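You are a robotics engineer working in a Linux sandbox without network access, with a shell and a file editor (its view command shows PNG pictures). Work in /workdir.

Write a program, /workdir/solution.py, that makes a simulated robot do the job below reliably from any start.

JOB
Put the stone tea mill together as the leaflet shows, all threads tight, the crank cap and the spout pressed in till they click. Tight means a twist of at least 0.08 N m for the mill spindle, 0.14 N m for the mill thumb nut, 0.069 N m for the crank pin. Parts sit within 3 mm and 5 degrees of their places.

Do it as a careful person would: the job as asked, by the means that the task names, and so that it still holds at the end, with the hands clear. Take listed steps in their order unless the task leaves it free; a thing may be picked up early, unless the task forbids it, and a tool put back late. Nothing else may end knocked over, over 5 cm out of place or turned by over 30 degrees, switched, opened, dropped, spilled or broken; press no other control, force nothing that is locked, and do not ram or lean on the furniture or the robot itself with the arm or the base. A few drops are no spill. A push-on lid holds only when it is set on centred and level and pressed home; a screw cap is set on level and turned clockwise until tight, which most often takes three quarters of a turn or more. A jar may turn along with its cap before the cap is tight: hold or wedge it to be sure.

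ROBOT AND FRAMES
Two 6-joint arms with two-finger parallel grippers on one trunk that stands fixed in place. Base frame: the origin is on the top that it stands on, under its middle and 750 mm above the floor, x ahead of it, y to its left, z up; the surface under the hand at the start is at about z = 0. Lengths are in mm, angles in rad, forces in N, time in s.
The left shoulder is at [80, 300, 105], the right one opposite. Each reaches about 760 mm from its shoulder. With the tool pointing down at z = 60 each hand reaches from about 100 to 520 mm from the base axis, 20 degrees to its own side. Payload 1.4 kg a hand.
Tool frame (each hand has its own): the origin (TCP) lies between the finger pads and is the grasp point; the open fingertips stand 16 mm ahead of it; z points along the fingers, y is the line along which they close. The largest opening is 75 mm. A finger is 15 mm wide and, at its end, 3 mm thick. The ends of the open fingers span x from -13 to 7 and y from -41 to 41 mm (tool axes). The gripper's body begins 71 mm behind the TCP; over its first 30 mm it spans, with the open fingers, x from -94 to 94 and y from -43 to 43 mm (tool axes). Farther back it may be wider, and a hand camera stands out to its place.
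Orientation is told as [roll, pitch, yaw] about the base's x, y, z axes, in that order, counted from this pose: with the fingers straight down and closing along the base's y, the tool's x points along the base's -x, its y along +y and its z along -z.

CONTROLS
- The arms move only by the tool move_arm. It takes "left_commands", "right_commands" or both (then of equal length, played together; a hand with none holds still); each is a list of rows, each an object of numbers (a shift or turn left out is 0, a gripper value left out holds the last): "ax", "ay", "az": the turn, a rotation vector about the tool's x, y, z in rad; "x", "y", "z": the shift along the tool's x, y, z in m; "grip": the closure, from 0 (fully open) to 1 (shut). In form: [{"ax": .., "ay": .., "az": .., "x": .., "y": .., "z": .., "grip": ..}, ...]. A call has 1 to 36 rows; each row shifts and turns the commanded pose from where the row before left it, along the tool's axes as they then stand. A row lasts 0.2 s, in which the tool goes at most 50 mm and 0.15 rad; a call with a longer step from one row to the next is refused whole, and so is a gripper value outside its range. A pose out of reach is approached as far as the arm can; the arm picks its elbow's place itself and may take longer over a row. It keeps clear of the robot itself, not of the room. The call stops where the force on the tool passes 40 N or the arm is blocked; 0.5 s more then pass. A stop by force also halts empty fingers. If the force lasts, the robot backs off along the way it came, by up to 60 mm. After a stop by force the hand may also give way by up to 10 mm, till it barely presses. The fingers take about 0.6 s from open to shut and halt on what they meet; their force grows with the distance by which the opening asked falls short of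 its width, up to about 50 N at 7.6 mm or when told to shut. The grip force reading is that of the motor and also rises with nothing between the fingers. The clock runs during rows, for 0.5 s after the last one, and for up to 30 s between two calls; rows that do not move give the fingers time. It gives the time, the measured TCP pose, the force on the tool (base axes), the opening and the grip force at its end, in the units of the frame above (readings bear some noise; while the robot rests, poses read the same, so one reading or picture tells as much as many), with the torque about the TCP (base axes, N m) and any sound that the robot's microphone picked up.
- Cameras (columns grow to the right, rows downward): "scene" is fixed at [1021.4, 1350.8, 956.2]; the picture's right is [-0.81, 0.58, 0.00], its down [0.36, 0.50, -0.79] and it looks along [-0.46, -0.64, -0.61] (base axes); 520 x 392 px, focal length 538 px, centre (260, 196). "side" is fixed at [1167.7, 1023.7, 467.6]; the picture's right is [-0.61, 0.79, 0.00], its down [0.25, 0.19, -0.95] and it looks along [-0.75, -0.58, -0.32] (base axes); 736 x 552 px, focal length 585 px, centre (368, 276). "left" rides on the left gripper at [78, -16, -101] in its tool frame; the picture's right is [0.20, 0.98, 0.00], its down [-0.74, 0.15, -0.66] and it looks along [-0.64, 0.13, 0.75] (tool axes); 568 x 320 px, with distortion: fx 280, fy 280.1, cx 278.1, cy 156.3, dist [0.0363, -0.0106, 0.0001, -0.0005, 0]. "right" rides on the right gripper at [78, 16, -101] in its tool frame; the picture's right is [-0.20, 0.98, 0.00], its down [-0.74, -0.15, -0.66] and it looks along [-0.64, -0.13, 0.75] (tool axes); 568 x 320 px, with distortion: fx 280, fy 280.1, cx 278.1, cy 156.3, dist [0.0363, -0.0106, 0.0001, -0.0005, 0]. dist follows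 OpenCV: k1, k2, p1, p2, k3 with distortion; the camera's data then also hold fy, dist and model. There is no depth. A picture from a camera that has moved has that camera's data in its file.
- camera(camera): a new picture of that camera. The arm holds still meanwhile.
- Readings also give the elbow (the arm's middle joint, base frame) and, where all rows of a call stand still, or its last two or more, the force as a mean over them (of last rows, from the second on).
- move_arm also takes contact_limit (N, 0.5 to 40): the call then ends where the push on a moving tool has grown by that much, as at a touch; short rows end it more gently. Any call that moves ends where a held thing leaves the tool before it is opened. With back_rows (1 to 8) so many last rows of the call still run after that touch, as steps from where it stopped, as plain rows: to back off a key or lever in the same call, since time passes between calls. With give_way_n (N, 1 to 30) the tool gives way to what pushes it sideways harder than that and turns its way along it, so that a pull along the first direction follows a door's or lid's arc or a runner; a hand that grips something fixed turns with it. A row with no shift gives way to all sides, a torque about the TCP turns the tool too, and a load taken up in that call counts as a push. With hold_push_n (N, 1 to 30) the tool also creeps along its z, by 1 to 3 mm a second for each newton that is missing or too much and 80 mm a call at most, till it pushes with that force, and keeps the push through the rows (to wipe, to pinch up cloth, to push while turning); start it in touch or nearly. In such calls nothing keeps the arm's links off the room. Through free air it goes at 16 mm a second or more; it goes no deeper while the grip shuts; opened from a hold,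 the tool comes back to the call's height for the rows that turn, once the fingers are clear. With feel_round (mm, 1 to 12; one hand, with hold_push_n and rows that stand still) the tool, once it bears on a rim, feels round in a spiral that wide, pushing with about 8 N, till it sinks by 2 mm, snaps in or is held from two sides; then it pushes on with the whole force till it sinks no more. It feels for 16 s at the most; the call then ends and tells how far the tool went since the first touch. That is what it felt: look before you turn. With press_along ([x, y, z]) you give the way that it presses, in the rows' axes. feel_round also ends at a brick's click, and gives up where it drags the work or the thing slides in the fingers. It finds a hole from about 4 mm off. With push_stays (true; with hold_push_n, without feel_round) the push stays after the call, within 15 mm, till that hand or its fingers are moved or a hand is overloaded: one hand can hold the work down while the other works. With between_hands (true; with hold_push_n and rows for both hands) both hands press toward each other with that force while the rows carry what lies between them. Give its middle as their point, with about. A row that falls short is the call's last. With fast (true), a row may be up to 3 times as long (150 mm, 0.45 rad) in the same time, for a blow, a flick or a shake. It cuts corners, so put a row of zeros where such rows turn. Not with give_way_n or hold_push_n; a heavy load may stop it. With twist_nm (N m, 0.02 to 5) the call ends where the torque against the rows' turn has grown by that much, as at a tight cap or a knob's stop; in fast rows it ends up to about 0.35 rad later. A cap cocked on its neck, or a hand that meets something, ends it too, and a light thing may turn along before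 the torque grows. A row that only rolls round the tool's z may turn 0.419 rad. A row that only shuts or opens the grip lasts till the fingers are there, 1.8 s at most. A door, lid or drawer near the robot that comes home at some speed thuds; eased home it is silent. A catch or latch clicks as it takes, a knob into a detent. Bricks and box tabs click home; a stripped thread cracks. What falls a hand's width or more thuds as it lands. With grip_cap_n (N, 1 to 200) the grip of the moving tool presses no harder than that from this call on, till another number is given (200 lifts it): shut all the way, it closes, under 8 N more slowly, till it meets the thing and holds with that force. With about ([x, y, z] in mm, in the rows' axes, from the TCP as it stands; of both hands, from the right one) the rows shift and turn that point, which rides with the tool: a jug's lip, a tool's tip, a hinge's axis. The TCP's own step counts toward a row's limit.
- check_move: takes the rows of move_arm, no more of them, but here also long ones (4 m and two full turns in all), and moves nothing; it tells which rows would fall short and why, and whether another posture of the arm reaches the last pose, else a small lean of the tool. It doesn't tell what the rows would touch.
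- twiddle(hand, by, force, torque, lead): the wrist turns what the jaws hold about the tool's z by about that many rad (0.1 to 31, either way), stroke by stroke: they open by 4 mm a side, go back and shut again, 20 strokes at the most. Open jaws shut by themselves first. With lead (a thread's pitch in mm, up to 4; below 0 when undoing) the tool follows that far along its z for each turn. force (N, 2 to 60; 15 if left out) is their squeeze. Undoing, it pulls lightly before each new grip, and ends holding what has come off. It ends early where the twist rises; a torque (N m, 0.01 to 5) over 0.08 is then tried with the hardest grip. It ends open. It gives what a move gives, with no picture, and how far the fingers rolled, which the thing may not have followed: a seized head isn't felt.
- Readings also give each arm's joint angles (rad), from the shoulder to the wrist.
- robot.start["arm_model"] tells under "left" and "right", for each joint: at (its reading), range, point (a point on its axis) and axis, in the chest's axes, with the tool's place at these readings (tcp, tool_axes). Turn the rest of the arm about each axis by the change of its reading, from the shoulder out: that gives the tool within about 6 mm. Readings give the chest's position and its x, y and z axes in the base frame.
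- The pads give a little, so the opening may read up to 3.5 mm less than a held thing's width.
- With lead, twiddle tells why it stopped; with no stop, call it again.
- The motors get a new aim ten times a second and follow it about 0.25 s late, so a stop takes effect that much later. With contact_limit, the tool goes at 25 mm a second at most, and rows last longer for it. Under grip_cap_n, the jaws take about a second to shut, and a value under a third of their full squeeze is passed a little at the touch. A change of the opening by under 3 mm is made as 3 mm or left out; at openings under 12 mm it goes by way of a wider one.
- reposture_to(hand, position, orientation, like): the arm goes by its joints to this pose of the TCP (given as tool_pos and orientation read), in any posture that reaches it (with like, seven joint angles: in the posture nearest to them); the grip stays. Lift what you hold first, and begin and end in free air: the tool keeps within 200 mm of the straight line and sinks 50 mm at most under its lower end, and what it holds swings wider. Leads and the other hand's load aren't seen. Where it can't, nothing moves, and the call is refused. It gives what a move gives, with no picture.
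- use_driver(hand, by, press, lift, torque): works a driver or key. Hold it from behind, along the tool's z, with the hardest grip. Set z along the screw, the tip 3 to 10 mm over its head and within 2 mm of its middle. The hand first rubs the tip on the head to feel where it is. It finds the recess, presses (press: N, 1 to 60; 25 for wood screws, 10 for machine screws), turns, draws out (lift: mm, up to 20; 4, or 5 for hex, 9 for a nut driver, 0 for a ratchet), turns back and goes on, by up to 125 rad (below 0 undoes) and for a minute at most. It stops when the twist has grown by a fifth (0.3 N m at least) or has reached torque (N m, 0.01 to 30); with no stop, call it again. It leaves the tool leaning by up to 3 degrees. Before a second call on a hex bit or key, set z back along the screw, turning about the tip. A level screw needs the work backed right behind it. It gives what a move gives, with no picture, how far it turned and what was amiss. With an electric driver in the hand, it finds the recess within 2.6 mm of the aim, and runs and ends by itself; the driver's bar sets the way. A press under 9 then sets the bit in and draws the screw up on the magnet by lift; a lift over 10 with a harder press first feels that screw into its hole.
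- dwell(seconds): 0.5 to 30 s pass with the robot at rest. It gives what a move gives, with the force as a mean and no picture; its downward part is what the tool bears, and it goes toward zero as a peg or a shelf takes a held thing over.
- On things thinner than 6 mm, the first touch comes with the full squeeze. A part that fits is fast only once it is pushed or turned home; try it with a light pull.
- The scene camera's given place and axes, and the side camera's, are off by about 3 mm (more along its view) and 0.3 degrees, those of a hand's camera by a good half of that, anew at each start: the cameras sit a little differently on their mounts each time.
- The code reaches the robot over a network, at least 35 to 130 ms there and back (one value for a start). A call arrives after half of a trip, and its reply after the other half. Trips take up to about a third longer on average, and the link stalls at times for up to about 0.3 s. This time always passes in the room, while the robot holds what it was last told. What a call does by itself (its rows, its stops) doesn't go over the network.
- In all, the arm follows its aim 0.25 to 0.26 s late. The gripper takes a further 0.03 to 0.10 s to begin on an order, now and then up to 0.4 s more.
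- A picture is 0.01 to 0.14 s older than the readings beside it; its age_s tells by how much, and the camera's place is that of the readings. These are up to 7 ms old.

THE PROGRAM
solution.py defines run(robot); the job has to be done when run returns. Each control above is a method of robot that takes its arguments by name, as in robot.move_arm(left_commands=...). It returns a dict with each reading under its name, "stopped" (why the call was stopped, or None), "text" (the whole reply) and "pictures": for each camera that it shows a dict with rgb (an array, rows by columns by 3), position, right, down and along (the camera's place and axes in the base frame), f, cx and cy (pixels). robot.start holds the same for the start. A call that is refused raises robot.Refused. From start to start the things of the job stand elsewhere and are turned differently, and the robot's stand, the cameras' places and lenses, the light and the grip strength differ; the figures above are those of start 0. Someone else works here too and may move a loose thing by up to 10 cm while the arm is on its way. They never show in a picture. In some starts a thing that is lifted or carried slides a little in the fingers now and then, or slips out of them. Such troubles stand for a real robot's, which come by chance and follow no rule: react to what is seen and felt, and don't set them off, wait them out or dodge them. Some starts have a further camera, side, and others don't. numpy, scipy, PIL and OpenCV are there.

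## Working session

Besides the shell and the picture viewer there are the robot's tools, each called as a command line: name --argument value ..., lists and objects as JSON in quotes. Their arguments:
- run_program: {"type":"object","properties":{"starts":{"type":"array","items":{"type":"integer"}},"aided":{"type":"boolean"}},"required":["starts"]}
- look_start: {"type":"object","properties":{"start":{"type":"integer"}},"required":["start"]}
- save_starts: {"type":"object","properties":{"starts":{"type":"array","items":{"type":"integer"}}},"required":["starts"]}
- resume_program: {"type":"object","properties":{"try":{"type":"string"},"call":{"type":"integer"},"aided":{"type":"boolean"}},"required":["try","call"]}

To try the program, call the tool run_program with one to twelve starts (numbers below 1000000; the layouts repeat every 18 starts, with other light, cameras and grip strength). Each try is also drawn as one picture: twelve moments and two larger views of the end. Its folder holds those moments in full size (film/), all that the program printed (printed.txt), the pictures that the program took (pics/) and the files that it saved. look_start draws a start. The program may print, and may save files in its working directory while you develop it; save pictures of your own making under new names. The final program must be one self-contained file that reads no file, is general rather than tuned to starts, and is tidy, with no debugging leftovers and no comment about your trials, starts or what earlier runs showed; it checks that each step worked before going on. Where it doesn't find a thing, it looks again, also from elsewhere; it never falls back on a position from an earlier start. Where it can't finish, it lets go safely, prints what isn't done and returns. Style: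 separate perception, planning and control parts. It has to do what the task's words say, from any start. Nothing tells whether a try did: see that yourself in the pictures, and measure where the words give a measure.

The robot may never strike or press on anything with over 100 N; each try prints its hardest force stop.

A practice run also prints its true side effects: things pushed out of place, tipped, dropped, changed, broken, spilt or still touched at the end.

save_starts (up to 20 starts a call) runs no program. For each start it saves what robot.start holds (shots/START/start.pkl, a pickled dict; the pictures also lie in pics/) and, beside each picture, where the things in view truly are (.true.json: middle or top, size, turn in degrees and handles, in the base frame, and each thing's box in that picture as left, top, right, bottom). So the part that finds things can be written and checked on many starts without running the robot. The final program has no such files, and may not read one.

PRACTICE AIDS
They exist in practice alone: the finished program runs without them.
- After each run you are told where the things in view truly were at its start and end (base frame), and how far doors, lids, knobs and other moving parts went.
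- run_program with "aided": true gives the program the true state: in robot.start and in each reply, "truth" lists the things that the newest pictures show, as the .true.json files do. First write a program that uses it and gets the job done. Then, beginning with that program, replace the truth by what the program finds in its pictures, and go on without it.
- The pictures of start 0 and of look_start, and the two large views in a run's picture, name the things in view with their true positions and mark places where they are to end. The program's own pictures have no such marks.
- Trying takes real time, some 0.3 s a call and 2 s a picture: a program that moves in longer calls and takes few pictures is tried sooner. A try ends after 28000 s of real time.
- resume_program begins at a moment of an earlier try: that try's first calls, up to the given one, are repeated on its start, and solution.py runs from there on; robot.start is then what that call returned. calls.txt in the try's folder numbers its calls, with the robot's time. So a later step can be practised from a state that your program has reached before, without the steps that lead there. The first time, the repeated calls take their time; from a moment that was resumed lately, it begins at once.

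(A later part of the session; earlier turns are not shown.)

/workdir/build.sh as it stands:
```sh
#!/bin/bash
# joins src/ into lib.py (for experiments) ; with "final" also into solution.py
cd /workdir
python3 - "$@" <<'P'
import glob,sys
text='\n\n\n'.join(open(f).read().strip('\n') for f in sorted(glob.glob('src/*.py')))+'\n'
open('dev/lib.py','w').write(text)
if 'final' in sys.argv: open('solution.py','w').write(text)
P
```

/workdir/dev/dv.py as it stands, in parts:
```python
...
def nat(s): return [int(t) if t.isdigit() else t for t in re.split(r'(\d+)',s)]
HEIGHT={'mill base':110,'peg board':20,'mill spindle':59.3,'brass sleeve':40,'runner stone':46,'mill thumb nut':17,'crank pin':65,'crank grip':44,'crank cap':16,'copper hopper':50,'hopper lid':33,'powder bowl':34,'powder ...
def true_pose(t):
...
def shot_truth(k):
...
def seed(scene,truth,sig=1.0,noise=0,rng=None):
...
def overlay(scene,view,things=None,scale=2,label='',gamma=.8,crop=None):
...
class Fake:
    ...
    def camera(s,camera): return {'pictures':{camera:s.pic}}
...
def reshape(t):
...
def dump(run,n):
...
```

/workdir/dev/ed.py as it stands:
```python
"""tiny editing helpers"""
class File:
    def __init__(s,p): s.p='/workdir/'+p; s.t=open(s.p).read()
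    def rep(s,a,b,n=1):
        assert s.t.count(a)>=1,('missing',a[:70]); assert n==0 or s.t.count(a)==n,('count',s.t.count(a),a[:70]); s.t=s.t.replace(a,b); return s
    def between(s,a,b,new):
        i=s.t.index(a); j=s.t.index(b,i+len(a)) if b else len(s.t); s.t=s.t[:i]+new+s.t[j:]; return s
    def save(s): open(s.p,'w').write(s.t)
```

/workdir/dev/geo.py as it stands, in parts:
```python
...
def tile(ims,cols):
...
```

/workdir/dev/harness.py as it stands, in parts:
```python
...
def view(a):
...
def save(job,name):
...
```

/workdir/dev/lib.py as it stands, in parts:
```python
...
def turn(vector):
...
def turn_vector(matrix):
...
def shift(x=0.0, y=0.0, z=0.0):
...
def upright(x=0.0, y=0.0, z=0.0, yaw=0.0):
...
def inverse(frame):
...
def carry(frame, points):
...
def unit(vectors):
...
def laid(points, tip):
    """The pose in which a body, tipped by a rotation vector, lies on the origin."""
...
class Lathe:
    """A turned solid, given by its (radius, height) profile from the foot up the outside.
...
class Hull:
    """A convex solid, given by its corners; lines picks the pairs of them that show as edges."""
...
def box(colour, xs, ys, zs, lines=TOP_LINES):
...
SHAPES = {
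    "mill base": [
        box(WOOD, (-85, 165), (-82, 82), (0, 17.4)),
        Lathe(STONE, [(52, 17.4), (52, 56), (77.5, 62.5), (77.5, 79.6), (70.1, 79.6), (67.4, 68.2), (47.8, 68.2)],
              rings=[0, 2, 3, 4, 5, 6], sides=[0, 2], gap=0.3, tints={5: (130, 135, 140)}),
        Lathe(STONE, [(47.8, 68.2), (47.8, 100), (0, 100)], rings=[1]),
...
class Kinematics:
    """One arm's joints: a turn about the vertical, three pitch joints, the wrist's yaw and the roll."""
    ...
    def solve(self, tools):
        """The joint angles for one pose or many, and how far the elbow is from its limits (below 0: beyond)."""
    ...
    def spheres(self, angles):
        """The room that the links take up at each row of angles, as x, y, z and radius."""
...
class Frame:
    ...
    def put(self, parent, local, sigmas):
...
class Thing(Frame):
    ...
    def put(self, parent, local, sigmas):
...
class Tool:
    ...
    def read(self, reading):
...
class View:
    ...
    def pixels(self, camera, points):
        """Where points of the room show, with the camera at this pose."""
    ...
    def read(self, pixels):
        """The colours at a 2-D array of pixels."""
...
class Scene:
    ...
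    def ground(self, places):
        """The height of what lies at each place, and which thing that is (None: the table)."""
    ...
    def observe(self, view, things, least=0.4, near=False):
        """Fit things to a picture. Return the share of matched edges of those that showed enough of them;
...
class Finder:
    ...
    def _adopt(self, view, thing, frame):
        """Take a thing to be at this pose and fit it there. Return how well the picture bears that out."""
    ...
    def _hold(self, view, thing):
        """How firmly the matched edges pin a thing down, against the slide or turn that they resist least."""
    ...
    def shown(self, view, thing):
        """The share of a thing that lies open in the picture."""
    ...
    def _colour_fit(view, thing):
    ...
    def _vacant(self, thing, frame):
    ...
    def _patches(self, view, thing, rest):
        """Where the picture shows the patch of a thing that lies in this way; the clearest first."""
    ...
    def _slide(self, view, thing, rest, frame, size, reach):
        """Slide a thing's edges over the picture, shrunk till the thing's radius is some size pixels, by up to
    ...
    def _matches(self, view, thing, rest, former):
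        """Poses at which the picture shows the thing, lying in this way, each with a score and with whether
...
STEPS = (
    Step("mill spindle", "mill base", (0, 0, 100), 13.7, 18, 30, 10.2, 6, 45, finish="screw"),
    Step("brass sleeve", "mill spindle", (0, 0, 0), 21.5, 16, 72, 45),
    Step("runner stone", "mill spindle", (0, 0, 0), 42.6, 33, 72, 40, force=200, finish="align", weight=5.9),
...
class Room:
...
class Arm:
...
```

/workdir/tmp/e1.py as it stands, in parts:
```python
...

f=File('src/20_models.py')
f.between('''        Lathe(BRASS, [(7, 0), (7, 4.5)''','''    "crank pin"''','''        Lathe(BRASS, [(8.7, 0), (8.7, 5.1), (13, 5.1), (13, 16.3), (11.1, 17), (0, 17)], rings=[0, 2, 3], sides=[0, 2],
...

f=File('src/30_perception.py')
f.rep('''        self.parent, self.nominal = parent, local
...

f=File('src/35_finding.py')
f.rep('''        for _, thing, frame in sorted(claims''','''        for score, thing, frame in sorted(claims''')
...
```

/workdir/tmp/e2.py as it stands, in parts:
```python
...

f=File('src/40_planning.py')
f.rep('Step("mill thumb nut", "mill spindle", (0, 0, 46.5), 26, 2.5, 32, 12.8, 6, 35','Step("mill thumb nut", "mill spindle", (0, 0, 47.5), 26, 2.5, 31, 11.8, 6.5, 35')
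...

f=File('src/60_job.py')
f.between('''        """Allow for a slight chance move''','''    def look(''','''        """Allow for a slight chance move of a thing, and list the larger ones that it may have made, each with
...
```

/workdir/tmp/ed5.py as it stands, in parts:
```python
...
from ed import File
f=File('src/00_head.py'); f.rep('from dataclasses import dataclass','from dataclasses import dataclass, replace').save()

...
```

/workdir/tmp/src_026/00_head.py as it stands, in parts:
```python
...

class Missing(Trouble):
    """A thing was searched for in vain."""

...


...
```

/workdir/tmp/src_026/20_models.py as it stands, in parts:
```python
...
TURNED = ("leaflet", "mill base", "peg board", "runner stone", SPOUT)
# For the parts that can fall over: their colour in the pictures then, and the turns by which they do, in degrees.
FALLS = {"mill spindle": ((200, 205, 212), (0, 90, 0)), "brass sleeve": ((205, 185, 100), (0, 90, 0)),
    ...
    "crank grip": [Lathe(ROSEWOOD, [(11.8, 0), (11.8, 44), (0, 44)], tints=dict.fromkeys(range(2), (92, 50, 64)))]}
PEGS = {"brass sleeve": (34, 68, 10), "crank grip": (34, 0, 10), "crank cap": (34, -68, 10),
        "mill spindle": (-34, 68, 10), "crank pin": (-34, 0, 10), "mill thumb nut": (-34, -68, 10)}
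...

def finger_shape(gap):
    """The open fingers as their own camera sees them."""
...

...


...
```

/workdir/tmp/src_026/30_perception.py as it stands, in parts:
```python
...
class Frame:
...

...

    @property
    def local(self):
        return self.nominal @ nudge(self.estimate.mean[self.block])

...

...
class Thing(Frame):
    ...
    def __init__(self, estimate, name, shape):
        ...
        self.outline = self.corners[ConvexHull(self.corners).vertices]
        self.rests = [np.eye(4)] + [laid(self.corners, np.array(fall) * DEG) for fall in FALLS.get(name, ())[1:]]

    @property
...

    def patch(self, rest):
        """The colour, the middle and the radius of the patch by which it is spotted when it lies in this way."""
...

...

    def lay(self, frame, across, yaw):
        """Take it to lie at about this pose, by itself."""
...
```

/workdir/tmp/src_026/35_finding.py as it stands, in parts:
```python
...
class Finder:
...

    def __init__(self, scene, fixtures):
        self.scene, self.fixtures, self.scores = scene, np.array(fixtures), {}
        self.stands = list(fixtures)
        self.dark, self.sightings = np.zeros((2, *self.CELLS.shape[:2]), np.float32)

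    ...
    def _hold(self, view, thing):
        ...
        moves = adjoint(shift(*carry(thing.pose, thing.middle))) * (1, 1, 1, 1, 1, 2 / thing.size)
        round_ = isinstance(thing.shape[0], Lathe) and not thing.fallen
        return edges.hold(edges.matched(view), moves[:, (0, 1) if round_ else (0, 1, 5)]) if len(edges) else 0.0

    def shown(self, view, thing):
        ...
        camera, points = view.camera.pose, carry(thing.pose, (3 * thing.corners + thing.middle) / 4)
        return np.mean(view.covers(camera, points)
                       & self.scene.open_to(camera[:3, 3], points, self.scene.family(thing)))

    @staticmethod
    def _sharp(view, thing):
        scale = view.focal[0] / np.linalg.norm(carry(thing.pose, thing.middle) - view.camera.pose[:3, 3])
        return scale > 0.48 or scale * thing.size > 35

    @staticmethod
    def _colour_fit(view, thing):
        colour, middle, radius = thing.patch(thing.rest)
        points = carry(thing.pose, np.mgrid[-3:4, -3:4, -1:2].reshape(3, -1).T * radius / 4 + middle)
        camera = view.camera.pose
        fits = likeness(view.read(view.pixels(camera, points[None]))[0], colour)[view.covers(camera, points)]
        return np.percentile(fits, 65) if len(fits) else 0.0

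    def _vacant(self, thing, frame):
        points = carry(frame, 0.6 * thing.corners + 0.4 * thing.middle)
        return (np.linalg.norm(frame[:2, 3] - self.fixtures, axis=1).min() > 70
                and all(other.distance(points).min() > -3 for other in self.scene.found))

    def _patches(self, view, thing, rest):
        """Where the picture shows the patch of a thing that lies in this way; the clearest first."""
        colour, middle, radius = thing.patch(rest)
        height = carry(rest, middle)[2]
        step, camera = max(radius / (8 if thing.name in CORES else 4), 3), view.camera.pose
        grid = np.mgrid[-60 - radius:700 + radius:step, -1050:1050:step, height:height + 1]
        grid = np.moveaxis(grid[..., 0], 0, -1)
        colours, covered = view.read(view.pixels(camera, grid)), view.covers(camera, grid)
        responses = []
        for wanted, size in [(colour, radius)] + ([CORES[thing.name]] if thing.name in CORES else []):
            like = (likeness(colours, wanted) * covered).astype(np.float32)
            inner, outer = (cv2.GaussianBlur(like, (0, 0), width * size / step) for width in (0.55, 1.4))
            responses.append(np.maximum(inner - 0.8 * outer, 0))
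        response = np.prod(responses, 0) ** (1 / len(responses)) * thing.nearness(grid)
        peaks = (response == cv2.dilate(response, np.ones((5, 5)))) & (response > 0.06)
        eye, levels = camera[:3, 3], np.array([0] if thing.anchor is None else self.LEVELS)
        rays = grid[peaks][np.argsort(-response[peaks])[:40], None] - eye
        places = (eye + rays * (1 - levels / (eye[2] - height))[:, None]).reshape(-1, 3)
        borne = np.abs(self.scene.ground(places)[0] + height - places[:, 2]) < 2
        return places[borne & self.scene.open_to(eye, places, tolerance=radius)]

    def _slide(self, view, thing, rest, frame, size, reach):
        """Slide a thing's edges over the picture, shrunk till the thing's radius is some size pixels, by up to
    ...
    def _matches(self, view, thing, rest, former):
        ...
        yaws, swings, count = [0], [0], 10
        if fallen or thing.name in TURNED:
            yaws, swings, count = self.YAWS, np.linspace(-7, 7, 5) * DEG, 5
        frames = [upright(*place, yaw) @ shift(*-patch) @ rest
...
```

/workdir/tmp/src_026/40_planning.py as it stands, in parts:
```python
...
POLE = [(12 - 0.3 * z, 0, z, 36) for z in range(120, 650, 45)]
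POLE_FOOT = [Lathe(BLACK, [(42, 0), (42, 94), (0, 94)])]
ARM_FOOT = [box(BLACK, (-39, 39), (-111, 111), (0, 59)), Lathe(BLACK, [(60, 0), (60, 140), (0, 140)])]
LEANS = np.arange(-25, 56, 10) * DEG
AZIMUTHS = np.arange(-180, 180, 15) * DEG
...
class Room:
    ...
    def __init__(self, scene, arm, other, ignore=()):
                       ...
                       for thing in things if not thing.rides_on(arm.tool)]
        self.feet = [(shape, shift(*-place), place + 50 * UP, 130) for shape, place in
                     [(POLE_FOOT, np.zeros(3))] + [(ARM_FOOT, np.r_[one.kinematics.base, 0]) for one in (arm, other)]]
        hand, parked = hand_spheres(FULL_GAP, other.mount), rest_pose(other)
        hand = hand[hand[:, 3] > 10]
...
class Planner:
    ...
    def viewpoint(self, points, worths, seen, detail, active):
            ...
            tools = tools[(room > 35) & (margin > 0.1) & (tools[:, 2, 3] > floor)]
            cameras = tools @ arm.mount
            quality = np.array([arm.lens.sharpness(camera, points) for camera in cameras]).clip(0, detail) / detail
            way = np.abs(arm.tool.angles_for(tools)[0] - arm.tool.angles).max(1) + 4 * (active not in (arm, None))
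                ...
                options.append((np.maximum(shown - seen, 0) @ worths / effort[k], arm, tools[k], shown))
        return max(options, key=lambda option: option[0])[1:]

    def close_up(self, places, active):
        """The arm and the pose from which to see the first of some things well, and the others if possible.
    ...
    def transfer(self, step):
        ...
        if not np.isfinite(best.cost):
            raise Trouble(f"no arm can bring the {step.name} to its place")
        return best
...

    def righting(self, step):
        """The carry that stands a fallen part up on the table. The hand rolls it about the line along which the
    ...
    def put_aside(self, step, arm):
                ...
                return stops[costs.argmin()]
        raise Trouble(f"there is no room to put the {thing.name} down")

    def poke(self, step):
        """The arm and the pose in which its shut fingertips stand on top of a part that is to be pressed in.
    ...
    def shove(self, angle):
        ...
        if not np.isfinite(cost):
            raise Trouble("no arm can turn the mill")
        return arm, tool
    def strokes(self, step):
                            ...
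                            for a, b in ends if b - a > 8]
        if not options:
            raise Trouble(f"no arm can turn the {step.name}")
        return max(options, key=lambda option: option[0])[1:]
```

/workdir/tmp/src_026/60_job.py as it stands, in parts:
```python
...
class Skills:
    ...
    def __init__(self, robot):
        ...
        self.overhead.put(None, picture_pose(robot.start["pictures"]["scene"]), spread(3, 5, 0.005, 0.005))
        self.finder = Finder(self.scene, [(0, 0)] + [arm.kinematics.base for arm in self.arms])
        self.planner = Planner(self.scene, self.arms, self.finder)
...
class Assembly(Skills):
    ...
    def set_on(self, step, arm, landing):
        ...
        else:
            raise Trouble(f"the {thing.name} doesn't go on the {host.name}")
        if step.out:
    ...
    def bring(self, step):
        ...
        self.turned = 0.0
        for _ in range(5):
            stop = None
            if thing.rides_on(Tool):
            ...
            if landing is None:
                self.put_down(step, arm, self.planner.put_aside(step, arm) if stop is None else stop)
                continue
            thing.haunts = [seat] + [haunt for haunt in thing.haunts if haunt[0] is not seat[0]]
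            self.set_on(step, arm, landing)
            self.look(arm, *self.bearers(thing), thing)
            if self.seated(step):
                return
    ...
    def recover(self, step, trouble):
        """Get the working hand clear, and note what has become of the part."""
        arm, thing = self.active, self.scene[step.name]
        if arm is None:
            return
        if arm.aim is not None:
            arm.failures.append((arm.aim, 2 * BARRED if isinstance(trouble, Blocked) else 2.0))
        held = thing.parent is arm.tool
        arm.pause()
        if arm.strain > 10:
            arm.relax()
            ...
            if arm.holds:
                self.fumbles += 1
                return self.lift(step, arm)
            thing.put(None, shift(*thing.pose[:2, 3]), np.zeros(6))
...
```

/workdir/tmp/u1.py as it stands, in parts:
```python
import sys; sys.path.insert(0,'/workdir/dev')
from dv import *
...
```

View /workdir/tmp/a.png

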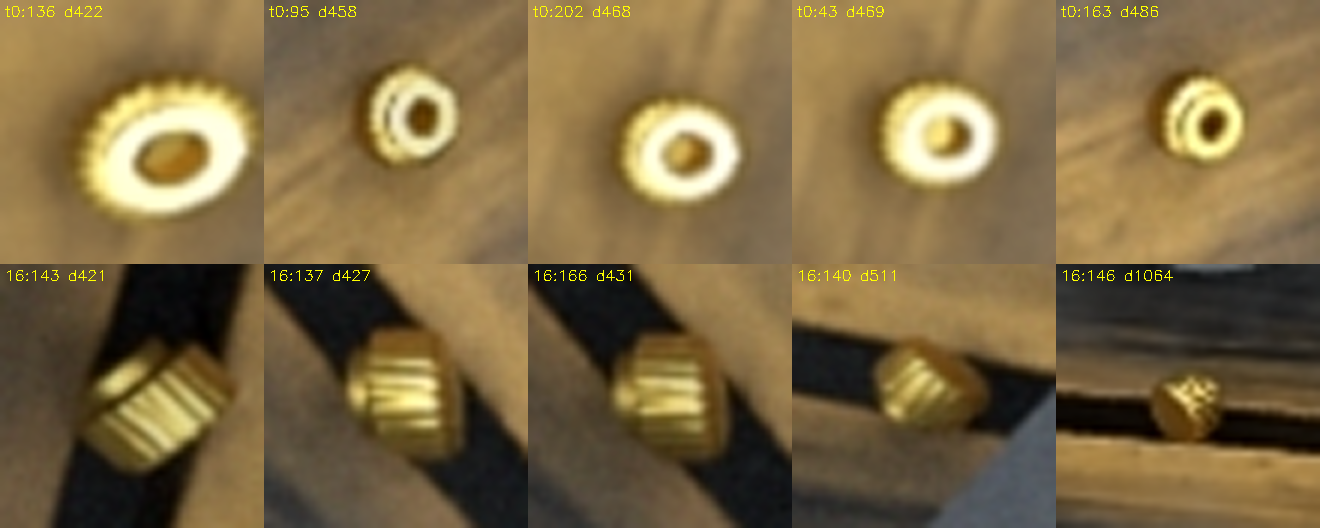

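```bash
cd /workdir; cat > tmp/ed10.py <<'E'
import sys; sys.path.insert(0,'/workdir/dev')
from ed import File
f=File('src/00_head.py')
f.rep('''class Missing(Trouble):''','''class Jammed(Trouble):
    """A held part did not go on."""

    weight = 1.5


class Stuck(Trouble):
    """No plan was found."""


class Missing(Trouble):''').save()

f=File('src/20_models.py')
f.between('# For the parts that can fall over','PEGS = {','''# The ways in which parts can lie once they have fallen: the turn in degrees, the patch's colour, and the shape that
# shows where it differs. Lying steel mirrors the table and leaves only a bright band; rosewood differs only in hue.
FALLS = {
    "mill spindle": [((0, 90, 0), (200, 205, 212), [
        Lathe(STEEL, [(4, 0), (4, 45), (2.2, 45), (2.2, 59.3), (0, 59.3)], rings=[0, 1, 3],
              tints=dict(enumerate([GLINT] + [(125, 128, 135)] * 3)))])],
    "brass sleeve": [((0, 90, 0), (205, 185, 100), None)],
    "mill thumb nut": [((0, 90, 0), (190, 170, 100), None), ((0, 180, 0), (225, 205, 130), [
        Lathe(BRASS, [(0, 9), (4.2, 9), (4.2, 0), (8.7, 0), (8.7, 5.1), (13, 5.1), (13, 17)], rings=[2, 3, 5, 6],
              sides=[5], tints=dict(enumerate([(160, 100, 20)] * 2 + [(250, 235, 160), (160, 100, 20)] * 2)))])],
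    "crank pin": [((0, 94, 0), (200, 205, 212), [
        Lathe(STEEL, [(5.3, 0), (5.3, 12), (3.5, 12), (3.5, 56), (2.1, 56), (2.1, 65), (0, 65)], rings=[0, 5],
              tints=dict.fromkeys(range(6), GLINT))])],
    "crank grip": [((0, 90, 0), (175, 115, 97), [
        Lathe(ROSEWOOD, [(11.8, 0), (11.8, 44), (0, 44)], tints=dict.fromkeys(range(2), (92, 50, 64)))])],
    "crank cap": [((0, 90, 0), (42, 42, 43), None), ((0, 180, 0), (55, 56, 58), [
        Lathe(BLACK, [(0, 8), (3.5, 8), (3.5, 0), (9.8, 0), (9.8, 10.6), (8.5, 13.6), (5.1, 16)], rings=[2, 3, 4, 5],
              sides=[3, 4], tints=dict(enumerate([(8, 8, 9)] * 2 + [(60, 60, 64)] + [BLACK] * 3)))])],
    "copper hopper": [((0, 82, 0), (210, 145, 92), None)],
    SPOUT: [((90, 0, 0), (154, 136, 84), None), ((-90, 0, 0), (154, 136, 84), None), ((180, 0, 0), (175, 165, 115), [
        Hull(BAMBOO, spout_wall(1).corners[5:].tolist() + spout_wall(-1).corners[5:].tolist(),
             [(k + first, (k + 1) % 5 + first) for k in range(5) for first in (0, 5)] + [(0, 5), (1, 6)])])]}
''').save()

f=File('src/30_perception.py')
f.rep('''        self.rests = [np.eye(4)] + [laid(self.corners, np.array(fall) * DEG) for fall in FALLS.get(name, ())[1:]]
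''','''        self.rests = [np.eye(4)] + [laid(self.corners, np.array(fall[0]) * DEG) for fall in FALLS.get(name, ())]
''')
f.between('''    def patch(self, rest):''','''    def lay(self''','''    def _fall(self, rest):
        return FALLS[self.name][np.argmax([rest is one for one in self.rests[1:]])]

    def patch(self, rest):
        """The colour, the middle and the radius of the patch by which it is spotted when it lies in this way."""
        colour, middle, radius = PATCHES[self.name]
        return (colour, middle, radius) if rest is self.rests[0] else (self._fall(rest)[1], self.middle, radius)

    def looks(self, rest):
        """The shape that it shows when it lies in this way."""
        return self.shape if rest is self.rests[0] else self._fall(rest)[2] or self.shape

    def turns(self, rest):
        """Whether its turn about the vertical matters when it lies in this way."""
        return self.name in TURNED or abs(rest[2, 2]) < 0.5

    def stir(self, across, along=0.0, yaw=0.0, swing=0.0):
        """Allow for a chance move on what it lies on, after a guessed swing about the vertical."""
        level = shift(*carry(self.local @ inverse(self.rest), (0, 0, 0)))
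        self.loosen(spread(across, along, 0, yaw * self.turns(self.rest)), level, np.r_[[0] * 5, swing])

''').save()

f=File('src/35_finding.py')
f.rep('''    def __init__(self, scene, fixtures):
        self.scene, self.fixtures, self.scores = scene, np.array(fixtures), {}
        self.stands = list(fixtures)
''','''    def __init__(self, scene, tools):
        self.scene, self.tools, self.scores = scene, tools, {}
        self.feet = robot_feet(tool.kinematics.base for tool in tools)
        self.stands = [place[:2] for _, place in self.feet]
''')
f.rep('''        round_ = isinstance(thing.shape[0], Lathe) and not thing.fallen
''','''        round_ = isinstance(thing.shape[0], Lathe) and abs(thing.rest[2, 2]) > 0.5
''')
f.rep('''        return np.mean(view.covers(camera, points)
                       & self.scene.open_to(camera[:3, 3], points, self.scene.family(thing)))
''','''        return np.mean(view.covers(camera, points) & self._past_arms(camera[:3, 3], points)
                       & self.scene.open_to(camera[:3, 3], points, self.scene.family(thing)))

    def _past_arms(self, eye, points):
        """Which points no arm hides from the eye, leaving aside the links that carry the eye."""
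        links = np.vstack([tool.kinematics.spheres(tool.angles[None])[0, :, :3] for tool in self.tools]) - eye
        links, rays = links[np.linalg.norm(links, axis=1) > 200], points - eye
        shares = (rays @ links.T / (rays ** 2).sum(1)[:, None]).clip(0, 1)
        return np.linalg.norm(shares[..., None] * rays[:, None] - links, axis=-1).min(1) > 36
''')
f.rep('''        return (np.linalg.norm(frame[:2, 3] - self.fixtures, axis=1).min() > 70
''','''        return (all(solid.distance(points - place).min() > -8 for shape, place in self.feet for solid in shape)
''')
f.rep("        if fallen or thing.name in TURNED:\n","        if thing.turns(rest):\n").save()

f=File('src/40_planning.py')
f.rep('''POLE_FOOT = [Lathe(BLACK, [(42, 0), (42, 94), (0, 94)])]
ARM_FOOT = [box(BLACK, (-39, 39), (-111, 111), (0, 59)), Lathe(BLACK, [(60, 0), (60, 140), (0, 140)])]
''','')
f.rep('''        self.feet = [(shape, shift(*-place), place + 50 * UP, 130) for shape, place in
                     [(POLE_FOOT, np.zeros(3))] + [(ARM_FOOT, np.r_[one.kinematics.base, 0]) for one in (arm, other)]]
''','''        self.feet = [(shape, shift(*-place), place + 50 * UP, 130)
                     for shape, place in robot_feet(one.kinematics.base for one in (arm, other))]
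''')
f.rep('''            cameras = tools @ arm.mount
''','''            if not len(tools):
                continue
            cameras = tools @ arm.mount
''')
f.rep('''        return max(options, key=lambda option: option[0])[1:]

    def close_up''','''        if not options:
            raise Stuck("no arm has room to look round")
        return max(options, key=lambda option: option[0])[1:]

    def close_up''')
f.rep('raise Trouble(f"no arm','raise Stuck(f"no arm',0).rep('raise Trouble("no arm','raise Stuck("no arm',0).rep('raise Trouble(f"there is no room','raise Stuck(f"there is no room')
f.between('    def righting(self, step):','    def poke(self, step):','''    @staticmethod
    def _stands(thing):
        """The poses over the origin in which a fallen part may be let go, a quarter turn nearer to standing, and
        their demerits. A squat part drops the last bit."""
        drops = (0, 5, 10) if thing.name == SPOUT else (0, 2, 5)
        if thing.rest[2, 2] < -0.5:
            ends = [(rest, 0) for rest in thing.rests[1:] if rest is not thing.rest]
        else:
            steady = np.arctan2(np.abs(thing.corners[thing.corners[:, 2] < 1, 1]).max(), thing.middle[2])
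            tip = steady * unit(turn_vector(thing.rest[:3, :3]))
            ends = [(laid(thing.corners, share * tip), 6 * share ** 2) for share in (0, 0.25, 0.5)]
        return (np.array([shift(z=drop) @ end for end, _ in ends for drop in drops]),
                np.array([demerit + drop / thing.middle[2] * 2 for _, demerit in ends for drop in drops]))

    def righting(self, step):
        """The carry by which the hand rolls a fallen part about the line along which the fingers close. Failing
        that, the part is laid down more handily."""
        thing = self.scene[step.name]
        rest, tip = thing.rest, turn_vector(thing.rest[:3, :3])
        x, y, z = carry(rest, (0, 0, 4 if step.name == SPOUT else step.tip + 12))
        grasps = np.array([inverse(rest) @ upright(x, y, 0, np.arctan2(*tip[:2]) + flip) @ hold(max(z - 10, 1), lean)
                           for flip in (0, np.pi) for lean in np.arange(-35, 46, 10) * DEG])
        turns, (stands, demerits) = spins([0] if thing.turns(rest) else AZIMUTHS), self._stands(thing)
        spots = np.array([shift(*spot) for spot in self.free_spots(thing)[:24:4]]).reshape(-1, 1, 4, 4)
        places = (spots @ spins(AZIMUTHS)).reshape(-1, 1, 4, 4)
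        options = [Transfer(np.inf, None, None)]
        for arm in self.arms if len(spots) else ():
            cost = partial(self.room(arm, thing).cost, gap=opening(step), offsets=self.TAKE)
            takes, lays = cost(thing.pose @ turns @ grasps[:, None]), cost(places @ rest @ grasps)
            ups = np.array([(cost(places @ stands @ grasp) + demerits).ravel() for grasp in grasps])
            stops, handy = (places @ stands).reshape(-1, 4, 4), lays + (lays + ups.min(1)).min(1)[:, None] + 3
            for take, grasp, up, lay in zip(takes, grasps, ups, handy.T):
                spin = turns[take.argmin()]
                for price, stop in ((up.min(), stops[up.argmin()]), (lay.min(), places[lay.argmin(), 0] @ rest)):
                    options.append(Transfer(take.min() + price, arm, spin @ grasp, stop @ inverse(spin)))
        best = min(options, key=lambda option: option.cost)
        if best.arm is None:
            raise Stuck(f"no arm can stand the {step.name} up")
        return best

    def put_aside(self, step, arm):
        """A pose on the table, or a little over it, to which the arm can bring the part that it holds."""
        thing, room = self.scene[step.name], self.room(arm)
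        as_held = laid(thing.corners, turn_vector(thing.pose[:3, :3]))
        for rest, drop, spot in itertools.product([*thing.rests, as_held], (0, 5, 12), self.free_spots(thing)):
            stops = shift(*spot + drop * UP) @ spins(AZIMUTHS) @ rest
            costs = room.cost(stops @ inverse(thing.local), opening(step), self.TAKE)
            if costs.min() < BARRED:
                return stops[costs.argmin()]
        raise Stuck(f"there is no room to put the {thing.name} down")

''').save()

f=File('src/20_models.py')
f.rep('''def finger_shape(gap):''','''def robot_feet(bases):
    """The shapes and places of what the robot's pole and its arms stand on."""
    foot = [box(BLACK, (-39, 39), (-111, 111), (0, 59)), Lathe(BLACK, [(60, 0), (60, 140), (0, 140)])]
    return [([Lathe(BLACK, [(42, 0), (42, 94), (0, 94)])], np.zeros(3))] + [(foot, np.r_[base, 0]) for base in bases]


def finger_shape(gap):''').save()

f=File('src/60_job.py')
f.rep('Finder(self.scene, [(0, 0)] + [arm.kinematics.base for arm in self.arms])','Finder(self.scene, [arm.tool for arm in self.arms])')
f.rep('''raise Trouble(f"the {thing.name} doesn't go on''','''raise Jammed(f"the {thing.name} doesn't go on''')
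f.rep("        for _ in range(5):\n            stop = None","        for _ in range(7):\n            stop = None")
f.rep('''                self.put_down(step, arm, self.planner.put_aside(step, arm) if stop is None else stop)
                continue
''','''                self.put_down(step, arm, self.planner.put_aside(step, arm) if stop is None else stop)
                if self.fumbles >= self.FUMBLES:
                    self.doubt(thing)
                    raise Trouble(f"the {thing.name} didn't lie well in the hand")
                continue
''')
f.rep('''        arm, thing = self.active, self.scene[step.name]
        if arm is None:
            return
''','''        arm, thing = self.active, self.scene[step.name]
        if isinstance(trouble, Stuck):
            self.scene.forget_unsure()
            if not thing.rides_on(Tool):
                return self.doubt(thing)
        if arm is None:
            return
''')
f.rep("                self.fumbles += 1\n","                self.fumbles += max(trouble.weight, 1)\n").save()
f=File('src/30_perception.py')
f.rep('''    @property
    def state(self):
        frames''','''    def forget_unsure(self):
        """Stop making room for what is lost, and for bystanders that no picture has borne out."""
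        for thing in self.things.values():
            if not thing.parent and thing.trust < (Thing.SURE if thing.name in BYSTANDERS else Thing.SIGHTED):
                thing.nominal, thing.trust = None, Thing.LOST

    @property
    def state(self):
        frames''').save()
E
python3 tmp/ed10.py && ./build.sh && python3 tmp/u1.py 88 | tail -12; grep -n "LYING_LOOKS\|FALLS\|fixtures" src/*.py dev/harness.py dev/dv.py dev/mock.py | cut -c1-140; cat tmp/q6.py; sed -n 1,60p tmp/gen.py; cat tmp/q7.py
```

```text
crank pin 2 [245.53 161.84  10.01] -92 0 [245.0, 162.0, 43.0] -92.0
crank grip 2 [243.08  93.81  10.02] -92 0 [243.0, 94.0, 32.0] -92.0
crank cap 2 [175.13  96.38  10.05] -92 0 [175.0, 96.0, 18.0] -92.0
copper hopper 1 [ 458.48 -270.74   -0.01] 0 0.65 [459.0, -272.0, 25.0] -109.0
hopper lid 1 [ 440.05 -402.21   -0.01] 0 0.74 [440.0, -404.0, 17.0] -99.0
powder bowl 1 [ 612.24 -318.29    0.  ] 0 0.57 [179.0, 241.0, 17.0] -92.0
powder sieve 1 [ 485.37 -783.25   -0.  ] 0 0.53 [274.0, 302.0, 9.0] -72.0
bamboo spout 1 [137.43 -51.91   0.  ] -110 0.63 [136.0, -53.0, 9.0] -112.0
paper cup 2 [203.54 452.21   0.01] 0 1.06 [203.0, 453.0, 73.0] -78.0
leaflet 2 [ 696.84 -140.03    0.01] -92 1.03 [697.0, -141.0, 133.0] -92.0
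left 1925 1540 1309
right 1925 1540 1309
src/20_models.py:93:FALLS = {
src/30_perception.py:100:        self.rests = [np.eye(4)] + [laid(self.corners, np.array(fall[0]) * DEG) for fall in FALLS.get(name, ())]
src/30_perception.py:128:        return FALLS[self.name][np.argmax([rest is one for one in self.rests[1:]])]cat: tmp/q6.py: No such file or directory
sed: can't read tmp/gen.py: No such file or directory
cat: tmp/q7.py: No such file or directory
```

```bash
cd /workdir; python3 - <<'E'
import sys; sys.path.insert(0,'/workdir/dev')
from ed import File
f=File('src/30_perception.py')
f.between('    def forget_unsure(self):','    @property\n    def state(self):\n        frames','''    def forget_unsure(self):
        """Stop making room for bystanders that no picture has borne out."""
        for name in BYSTANDERS:
            if self[name].trust < Thing.SURE:
                self[name].nominal, self[name].trust = None, Thing.LOST

''').save()
E
./build.sh; cat > dev/rp.py <<'E'
"""replay the finder on dumps"""
from dv import *
class FakeTool:
    def __init__(s,k,a): s.kinematics,s.angles=k,a
_r=Fake(0); KIN=[Kinematics(_r.start,s) for s in('left','right')]
def renew(sc):
    for t in sc.things.values():
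        n=Thing(Filter(),t.name,SHAPES[t.name]); t.shape,t.corners,t.middle,t.size,t.outline,t.rests=n.shape,n.corners,n.middle,n.size,n.outline,n.rests
        if not hasattr(t,'anchor'): t.anchor=None
def finder(sc,v):
    tools=[FakeTool(k,k.solve(arm_pose(type('A',(),dict(kinematics=k)),20*DEG,290,330,50*DEG))[0]) for k in KIN]
    if v.hand:
        T=v.camera.parent; T.load=getattr(T,'load',0.); tools[int(T.kinematics.base[1]<0)]=T
    return Finder(sc,tools)
def matches(run,n,name,anchor):
    sc,v=dump(run,n); renew(sc); F=finder(sc,v); t=sc[name]; t.trust=0; t.anchor=np.array(anchor,float); out=[]
    for k,rest in enumerate(t.rests):
        for s,fr,c in F._matches(v,t,rest,None): out.append((round(s,2),k,carry(fr,t.middle).round(),bool(c)))
    return sorted(out,key=lambda a:-a[0]),sc,v
E
cat > tmp/u3.py <<'E'
import sys; sys.path.insert(0,'/workdir/dev')
from rp import *
for run,ns,p in(('017_start0',(43,95,136,163,202),(173,121,8)),('017_start16',(137,140,143,166),(324,-312,8))):
    for n in ns:
        t0=time.time(); o=matches(run,n,'mill thumb nut',p)[0]; print(run,n,o[:4],round(time.time()-t0,1))
E
python3 tmp/u3.py
```

```text
017_start0 43 [] 1.2
017_start0 95 [(np.float64(0.59), 2, array([169., 126.,   8.]), False), (np.float64(0.58), 2, array([171., 125.,   8.]), False)] 1.1
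017_start0 136 [] 1.0
017_start0 163 [(np.float64(0.58), 2, array([169., 125.,   8.]), False), (np.float64(0.58), 2, array([169., 125.,   8.]), False), (np.float64(0.53), 0, array([167., 123.,   8.]), False), (np.float64(0.52), 0, array([167., 124.,   8.]), False)] 1.0
017_start0 202 [] 1.0
017_start16 137 [(np.float64(0.39), 1, array([ 346., -352.,   13.]), False)] 1.0
017_start16 140 [] 1.0
017_start16 143 [(np.float64(0.36), 1, array([ 327., -310.,   13.]), False), (np.float64(0.35), 1, array([ 327., -311.,   13.]), False)] 1.1
017_start16 166 [] 1.1
```

```bash
cd /workdir; cat > tmp/u4.py <<'E'
import sys; sys.path.insert(0,'/workdir/dev')
from rp import *
ims=[]
for run,ns,p in(('017_start0',(43,95,136,163,202),(170,124,8)),):
    for n in ns:
        sc,v=dump(run,n); renew(sc); F=finder(sc,v); t=sc['mill thumb nut']; t.trust=0; t.anchor=np.array(p,float); rest=t.rests[2]
        pl=F._patches(v,t,rest); d=np.linalg.norm((pl-p)[:,:2],axis=1); k=d.argmin() if len(d) else -1
        fr=shift(*p[:2])@rest; s,fr=F._slide(v,t,rest,fr,16,.8); s2,fr=F._slide(v,t,rest,fr,40,.1)
        fit=F._adopt(v,t,fr); print(n,'patch rank',k,d[k].round() if k>=0 else '', 'slide %.2f %.2f fit %.2f colour %.2f hold %.2f'%(s,s2,fit,F._colour_fit(v,t),F._hold(v,t)),sc.observe(v,[t],0).get(t),t.pose[:3,3], F.shown(v,t))
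        c=v.pixels(v.camera.pose,carry(t.pose,t.middle)); h=18; x0,y0=np.round(c-h).astype(int); b=(x0,y0,x0+2*h,y0+2*h)
        print(v.read(v.pixels(v.camera.pose,carry(t.pose,[[(6.5,0,0),(-6.5,0,0),(0,0,0),(11,0,5),(-11,0,5),(0,11,5),(0,-11,5)]])))[0].round())
        ims.append(np.vstack([overlay(sc,v,[],8,str(n),1,b),overlay(sc,v,[t],8,'',1,b)]))
cv2.imwrite('/workdir/tmp/a.png',tile(ims,5))
E
python3 tmp/u4.py
```

```text
43 patch rank 3 8.0 slide 0.79 0.79 fit 0.31 colour 0.54 hold 0.27 0.391304347826087 [170.93 120.51  16.95] 1.0
[[247. 243. 222.]
 [252. 247. 203.]
 [200. 169.  81.]
 [187. 172. 134.]
 [200. 176.  96.]
 [205. 188. 130.]
 [191. 170. 108.]]
95 patch rank 1 8.0 slide 0.70 0.70 fit 0.65 colour 0.76 hold 0.47 0.7090909090909091 [170.51 126.34  16.97] 1.0
[[217. 205. 155.]
 [214. 203. 152.]
 [ 99.  64.   6.]
 [210. 191. 125.]
 [161. 148. 101.]
 [210. 197. 148.]
 [197. 174.  97.]]
136 patch rank 14 8.0 slide 0.69 0.66 fit 0.27 colour 0.56 hold 0.21 0.34 [168.63 122.63  16.94] 1.0
[[254. 252. 218.]
 [244. 239. 203.]
 [165. 121.  37.]
 [179. 165. 124.]
 [184. 159.  76.]
 [194. 175. 113.]
 [219. 199. 112.]]
163 patch rank 0 6.0 slide 0.63 0.63 fit 0.68 colour 0.85 hold 0.47 0.7090909090909091 [169.37 125.3   16.97] 1.0
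[[237. 221. 137.]
 [234. 220. 136.]
 [ 88.  57.   8.]
 [232. 218. 146.]
 [216. 199. 121.]
 [201. 187. 114.]
 [207. 183. 102.]]
202 patch rank 3 8.0 slide 0.79 0.78 fit 0.29 colour 0.56 hold 0.20 0.32608695652173914 [169.06 123.22  16.95] 1.0
[[246. 242. 218.]
 [245. 239. 199.]
 [174. 135.  54.]
 [195. 184. 153.]
 [188. 164.  85.]
 [205. 189. 127.]
 [186. 166. 104.]]
```

View /workdir/tmp/a.png

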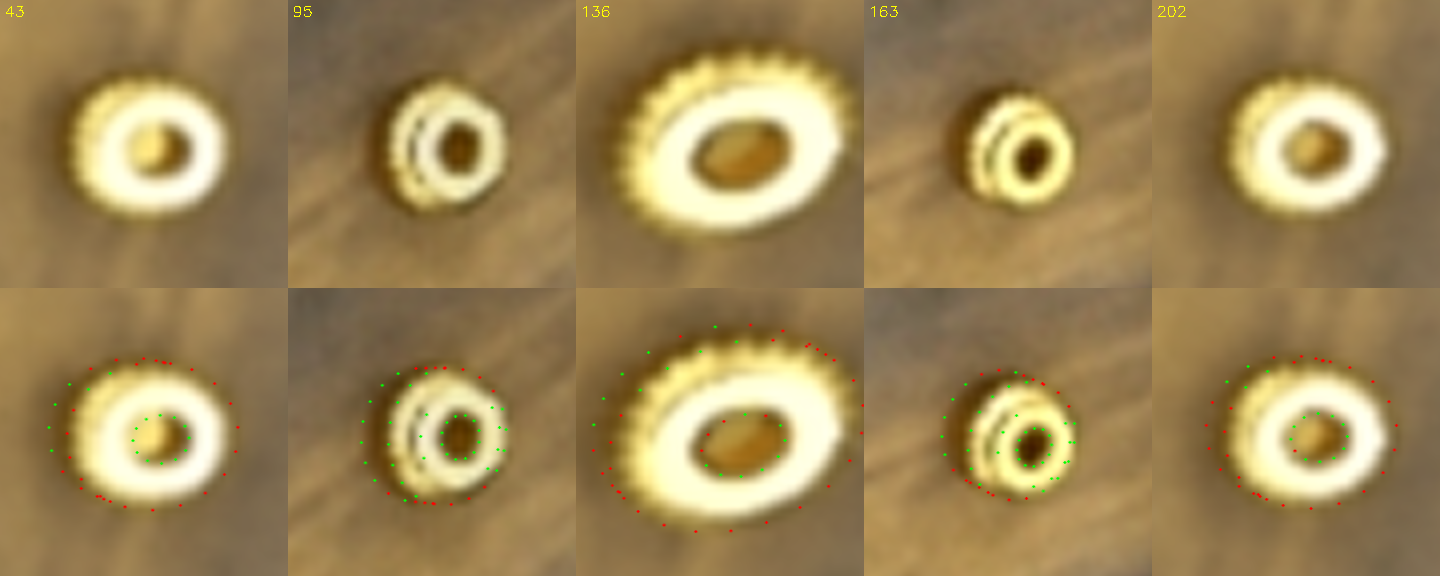

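```bash
cd /workdir; python3 - <<'E'
import sys; sys.path.insert(0,'/workdir/dev')
from ed import File
f=File('src/20_models.py')
f.between('''    "mill thumb nut": [((0, 90, 0)''','''    "crank pin": [((0, 94''','''    "mill thumb nut": [((0, 90, 0), (190, 170, 100), None), ((0, 180, 0), (238, 222, 150), [
        Lathe(BRASS, [(0, 9), (4.2, 9), (4.2, 0), (8.7, 0), (8.7, 5.1), (11.3, 5.1), (12.6, 7), (12.6, 17)],
              rings=[2, 3, 5, 7], sides=[], tints={2: (255, 245, 190), 4: (240, 220, 130), 5: (160, 100, 20)})])],
''').save()
E
./build.sh; python3 tmp/u4.py | grep patch; python3 tmp/u3.py
```

```text
43 patch rank 0 8.0 slide 0.89 0.88 fit 0.65 colour 0.64 hold 0.61 0.7058823529411765 [171.41 120.74  17.  ] 1.0
95 patch rank 0 4.0 slide 0.75 0.75 fit 0.85 colour 0.83 hold 0.80 0.8958333333333334 [170.13 125.1   17.01] 1.0
136 patch rank 12 8.0 slide 0.85 0.84 fit 0.58 colour 0.65 hold 0.50 0.6545454545454545 [168.72 122.45  17.  ] 1.0
163 patch rank 0 6.0 slide 0.68 0.68 fit 0.88 colour 0.70 hold 0.93 0.9777777777777777 [168.8  124.53  17.  ] 1.0
202 patch rank 1 5.0 slide 0.86 0.86 fit 0.64 colour 0.59 hold 0.63 0.7254901960784313 [169.46 123.62  17.01] 1.0
017_start0 43 [(np.float64(0.64), 2, array([170., 121.,   8.]), False)] 1.0
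017_start0 95 [(np.float64(0.82), 2, array([171., 126.,   8.]), True)] 1.0
017_start0 136 [] 1.0
017_start0 163 [(np.float64(0.8), 2, array([169., 125.,   8.]), True), (np.float64(0.8), 2, array([169., 125.,   8.]), True), (np.float64(0.53), 0, array([167., 123.,   8.]), False), (np.float64(0.52), 0, array([167., 124.,   8.]), False)] 1.0
017_start0 202 [(np.float64(0.63), 2, array([167., 124.,   8.]), False)] 1.0
017_start16 137 [(np.float64(0.39), 1, array([ 346., -352.,   13.]), False)] 1.0
017_start16 140 [] 0.9
017_start16 143 [(np.float64(0.36), 1, array([ 327., -310.,   13.]), False), (np.float64(0.35), 1, array([ 327., -311.,   13.]), False)] 1.0
017_start16 166 [] 1.0
```

```bash
cd /workdir; cat > dev/gen.py <<'E'
"""offline worlds for planner tests"""
from dv import *
BY={s.name.split()[-1]:s for s in STEPS}
NOMINAL={'mill spindle':('mill base',0),'brass sleeve':0}
def world(k,upto=0):
    job=Assembly(Fake(k)); sc=job.scene; TR=shot_truth(k); seed(sc,TR)
    for t in sc.found:
        if not t.parent: job.finder.stands+=[p[:2] for p in carry(t.pose,t.outline[t.outline[:,2]<5])]
    for st in STEPS[:upto]: sc[st.name].put(sc[st.host],shift(*st.seat),np.zeros(6))
    return job
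def scatter(job,st,rest,rng,reach=150):
    sc=job.scene; th=sc[st.name]; a=th.pose[:3,3].copy(); b=job.mill.pose[:3,3]; th.trust=0
    for _ in range(200):
        p=a+(b-a)*rng.uniform(0,.7)+rng.normal(0,reach/2.5,3); h=sc.ground(p[None])[0][0]
        fr=upright(p[0],p[1],h,rng.uniform(0,6.28))@rest; pts=carry(fr,th.corners)
        low=pts[pts[:,2]<h+3]
        if h<20 and np.abs(sc.ground(low)[0]-h).max()<.5 and all(o.distance(pts+UP).min()>0 for o in sc.found) and job.finder._vacant(th,fr): break
    th.lay(fr,1,.01); th.trust=2; return fr
E
cat > tmp/u5.py <<'E'
import sys; sys.path.insert(0,'/workdir/dev')
from gen import *
rng=np.random.default_rng(0)
for n in sys.argv[1].split(','):
    st=BY[n]; 
    for r in range(1,len(FALLS[st.name])+1):
        res=[];t0=time.time()
        for k in range(0,18,2):
            job=world(k,STEPS.index(st)); th=job.scene[st.name]; fr=scatter(job,st,th.rests[r],rng)
            try:
                t=job.planner.righting(replace(st,width=65) if n=='spout' else st); end=max(range(len(th.rests)),key=lambda i:th.rests[i][2,:3]@t.stop[2,:3]); res.append('%.1f>%d'%(t.cost,end))
            except Trouble as e: res.append('X(%.0f,%.0f,%.0f|%.0f)'%(*fr[:3,3],np.linalg.norm((fr-job.mill.pose)[:2,3])))
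        print(n,r,res,'%.1fs'%((time.time()-t0)/9),flush=True)
E
export OMP_NUM_THREADS=1; (python3 tmp/u5.py nut,cap,pin > tmp/o1.txt 2>&1 &  python3 tmp/u5.py spout,grip,hopper > tmp/o2.txt 2>&1; wait); cat tmp/o1.txt tmp/o2.txt
```

```text
nut 1 ['X(340,394,30|91)', '1.6>0', '1.3>0', 'X(357,363,23|196)', '3.3>0', '6.5>1', 'X(204,69,23|250)', '5.7>1', '6.3>1'] 3.2s
nut 2 ['X(480,238,17|301)', 'X(317,22,17|128)', 'X(426,448,17|173)', 'X(425,337,27|247)', 'X(288,114,27|216)', 'X(167,-24,17|161)', 'X(305,-14,27|142)', 'X(232,327,17|152)', 'X(310,119,27|181)'] 1.7s
cap 1 ['X(378,385,10|126)', 'X(131,13,10|163)', 'X(346,463,27|100)', '1.7>0', '2.3>0', '1.9>0', 'X(147,-127,10|171)', '7.2>1', '3.3>0'] 3.3s
cap 2 ['X(391,443,15|115)', 'X(163,61,25|179)', 'X(296,633,33|99)', 'X(468,476,15|180)', 'X(52,-2,15|264)', 'X(295,53,25|147)', 'X(152,-86,15|177)', 'X(341,348,15|130)', 'X(165,32,15|165)'] 1.6s
pin 1 ['1.4>0', '7.1>1', '6.9>1', '7.0>1', '2.5>0', '1.7>0', 'X(193,-210,10|134)', '6.7>1', 'X(228,118,20|194)'] 2.7s
spout 1 ['4.8>0', '3.2>0', '3.4>0', '9.6>1', '9.3>1', 'X(197,-155,11|131)', '4.6>0', 'X(474,580,11|216)', '9.3>1'] 3.1s
spout 2 ['8.9>2', '8.5>2', 'X(425,463,11|164)', 'X(401,535,11|97)', 'X(168,-240,11|189)', 'X(161,-225,11|201)', 'X(192,-195,11|130)', '9.3>2', 'X(250,-142,28|94)'] 3.0s
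spout 3 ['X(536,425,18|261)', 'X(78,-129,18|182)', 'X(426,640,18|181)', 'X(464,539,18|160)', 'X(348,-221,35|129)', 'X(183,-191,18|162)', 'X(143,-232,18|189)', 'X(567,526,18|284)', 'X(153,-46,18|149)'] 1.8s
grip 1 ['5.8>1', '1.2>0', '1.3>0', '1.1>0', '6.9>1', '1.8>0', 'X(242,-54,12|125)', 'X(291,359,12|109)', '1.6>0'] 3.2s
hopper 1 ['1.1>0', '0.4>0', '3.9>1', '1.7>0', '2.8>0', '0.7>0', '0.3>0', '3.8>1', '1.1>0'] 4.2s
```

```bash
cd /workdir; cat > tmp/u6.py <<'E'
import sys; sys.path.insert(0,'/workdir/dev')
from gen import *
job=world(2,3); P=job.planner
for t in job.scene.things.values():
    if t.name!='mill base' and not t.parent: t.nominal=None; t.trust=0
job.mill.put(None,shift(900,0),np.zeros(6)); arm=job.arms[0]; room=P.room(arm)
print('leans feasible (pad centre height h) at radius r, best over azimuth; room/margin')
for h in (10,13,16,20):
  for r in (200,250,300,350,400):
    row=[]
    for l in range(-70,81,10):
        T=shift(60+r,300,h)@spins(AZIMUTHS)@pose(turn((0,-l*DEG,0))@DOWN)@shift(*-PAD)
        c=room.cost(T,40,P.TAKE); row.append('%2d'%np.isfinite(c).sum())
    print(h,r,' '.join(row))
print('      ',' '.join('%2d'%(l//10) for l in range(-70,81,10)))
print([ (l,round(room.judge((shift(360,300,13)@pose(turn((0,-l*DEG,0))@DOWN)@shift(*-PAD))[None],40)[0][0],1)) for l in range(-70,81,10)])
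print(arm.kinematics.low/DEG,arm.kinematics.high/DEG)
E
python3 tmp/u6.py
```

```text
leans feasible (pad centre height h) at radius r, best over azimuth; room/margin
10 200  0  0  0  0 18 19 17 17  0  0  0  0  0  0  0  0
10 250  0  0  0  0 14 17 17 17  0  0  0  0  0  0  0  0
10 300  0  0  0  0 10 12 17 17  0  0  0  0  0  0  0  0
10 350  0  0  0  0  8 10 17 17  0  0  0  0  0  0  0  0
10 400  0  0  0  0  6  8 10 17  0  0  0  0  0  0  0  0
13 200  0  0  0  0 16 19 17 17 15 11 10  7  3  0  0  0
13 250  0  0  0  0 12 17 17 17 15 15 13 10  7  0  0  0
13 300  0  0  0  0  8 12 17 17 15 15 13 11 11  0  0  0
13 350  0  0  0  0  8 10 17 17 15 15 13 13 11  0  0  0
13 400  0  0  0  0  6  8 10 17 15 15 13 13 11  0  0  0
16 200  0  0  0 12 16 19 17 17 15 11 10  7  3  0  0  0
16 250  0  0  0 10 12 17 17 17 15 15 13 10  7  0  0  0
16 300  0  0  0 10  8 12 17 17 15 15 13 11 11  0  0  0
16 350  0  0  0  6  8 10 17 17 15 15 13 13 11  0  0  0
16 400  0  0  0  6  6  8 10 17 15 15 13 13 11  0  0  0
20 200  0  0  0 12 16 19 17 17 15 11 10  7  3  0  0  0
20 250  0  0  0 10 12 17 17 17 15 15 13 10  7  0  0  0
20 300  0  0  0  8  8 12 17 17 15 15 13 11 11  0  0  0
20 350  0  0  0  6  8 10 16 17 15 15 13 13 11  0  0  0
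20 400  0  0  0  6  6  8 10 17 15 15 13 13 11  0  0  0
       -7 -6 -5 -4 -3 -2 -1  0  1  2  3  4  5  6  7  8
[(-70, np.float64(0.0)), (-60, np.float64(0.0)), (-50, np.float64(0.0)), (-40, np.float64(0.0)), (-30, np.float64(7.1)), (-20, np.float64(6.7)), (-10, np.float64(6.6)), (0, np.float64(6.8)), (10, np.float64(5.4)), (20, np.float64(4.3)), (30, np.float64(3.6)), (40, np.float64(3.3)), (50, np.float64(3.3)), (60, np.float64(-22.0)), (70, np.float64(-47.8)), (80, np.float64(0.0))]
[-148.  -88.    2.  -88.    2. -118.] [173. 118. 175.  88. 178. 118.]
```

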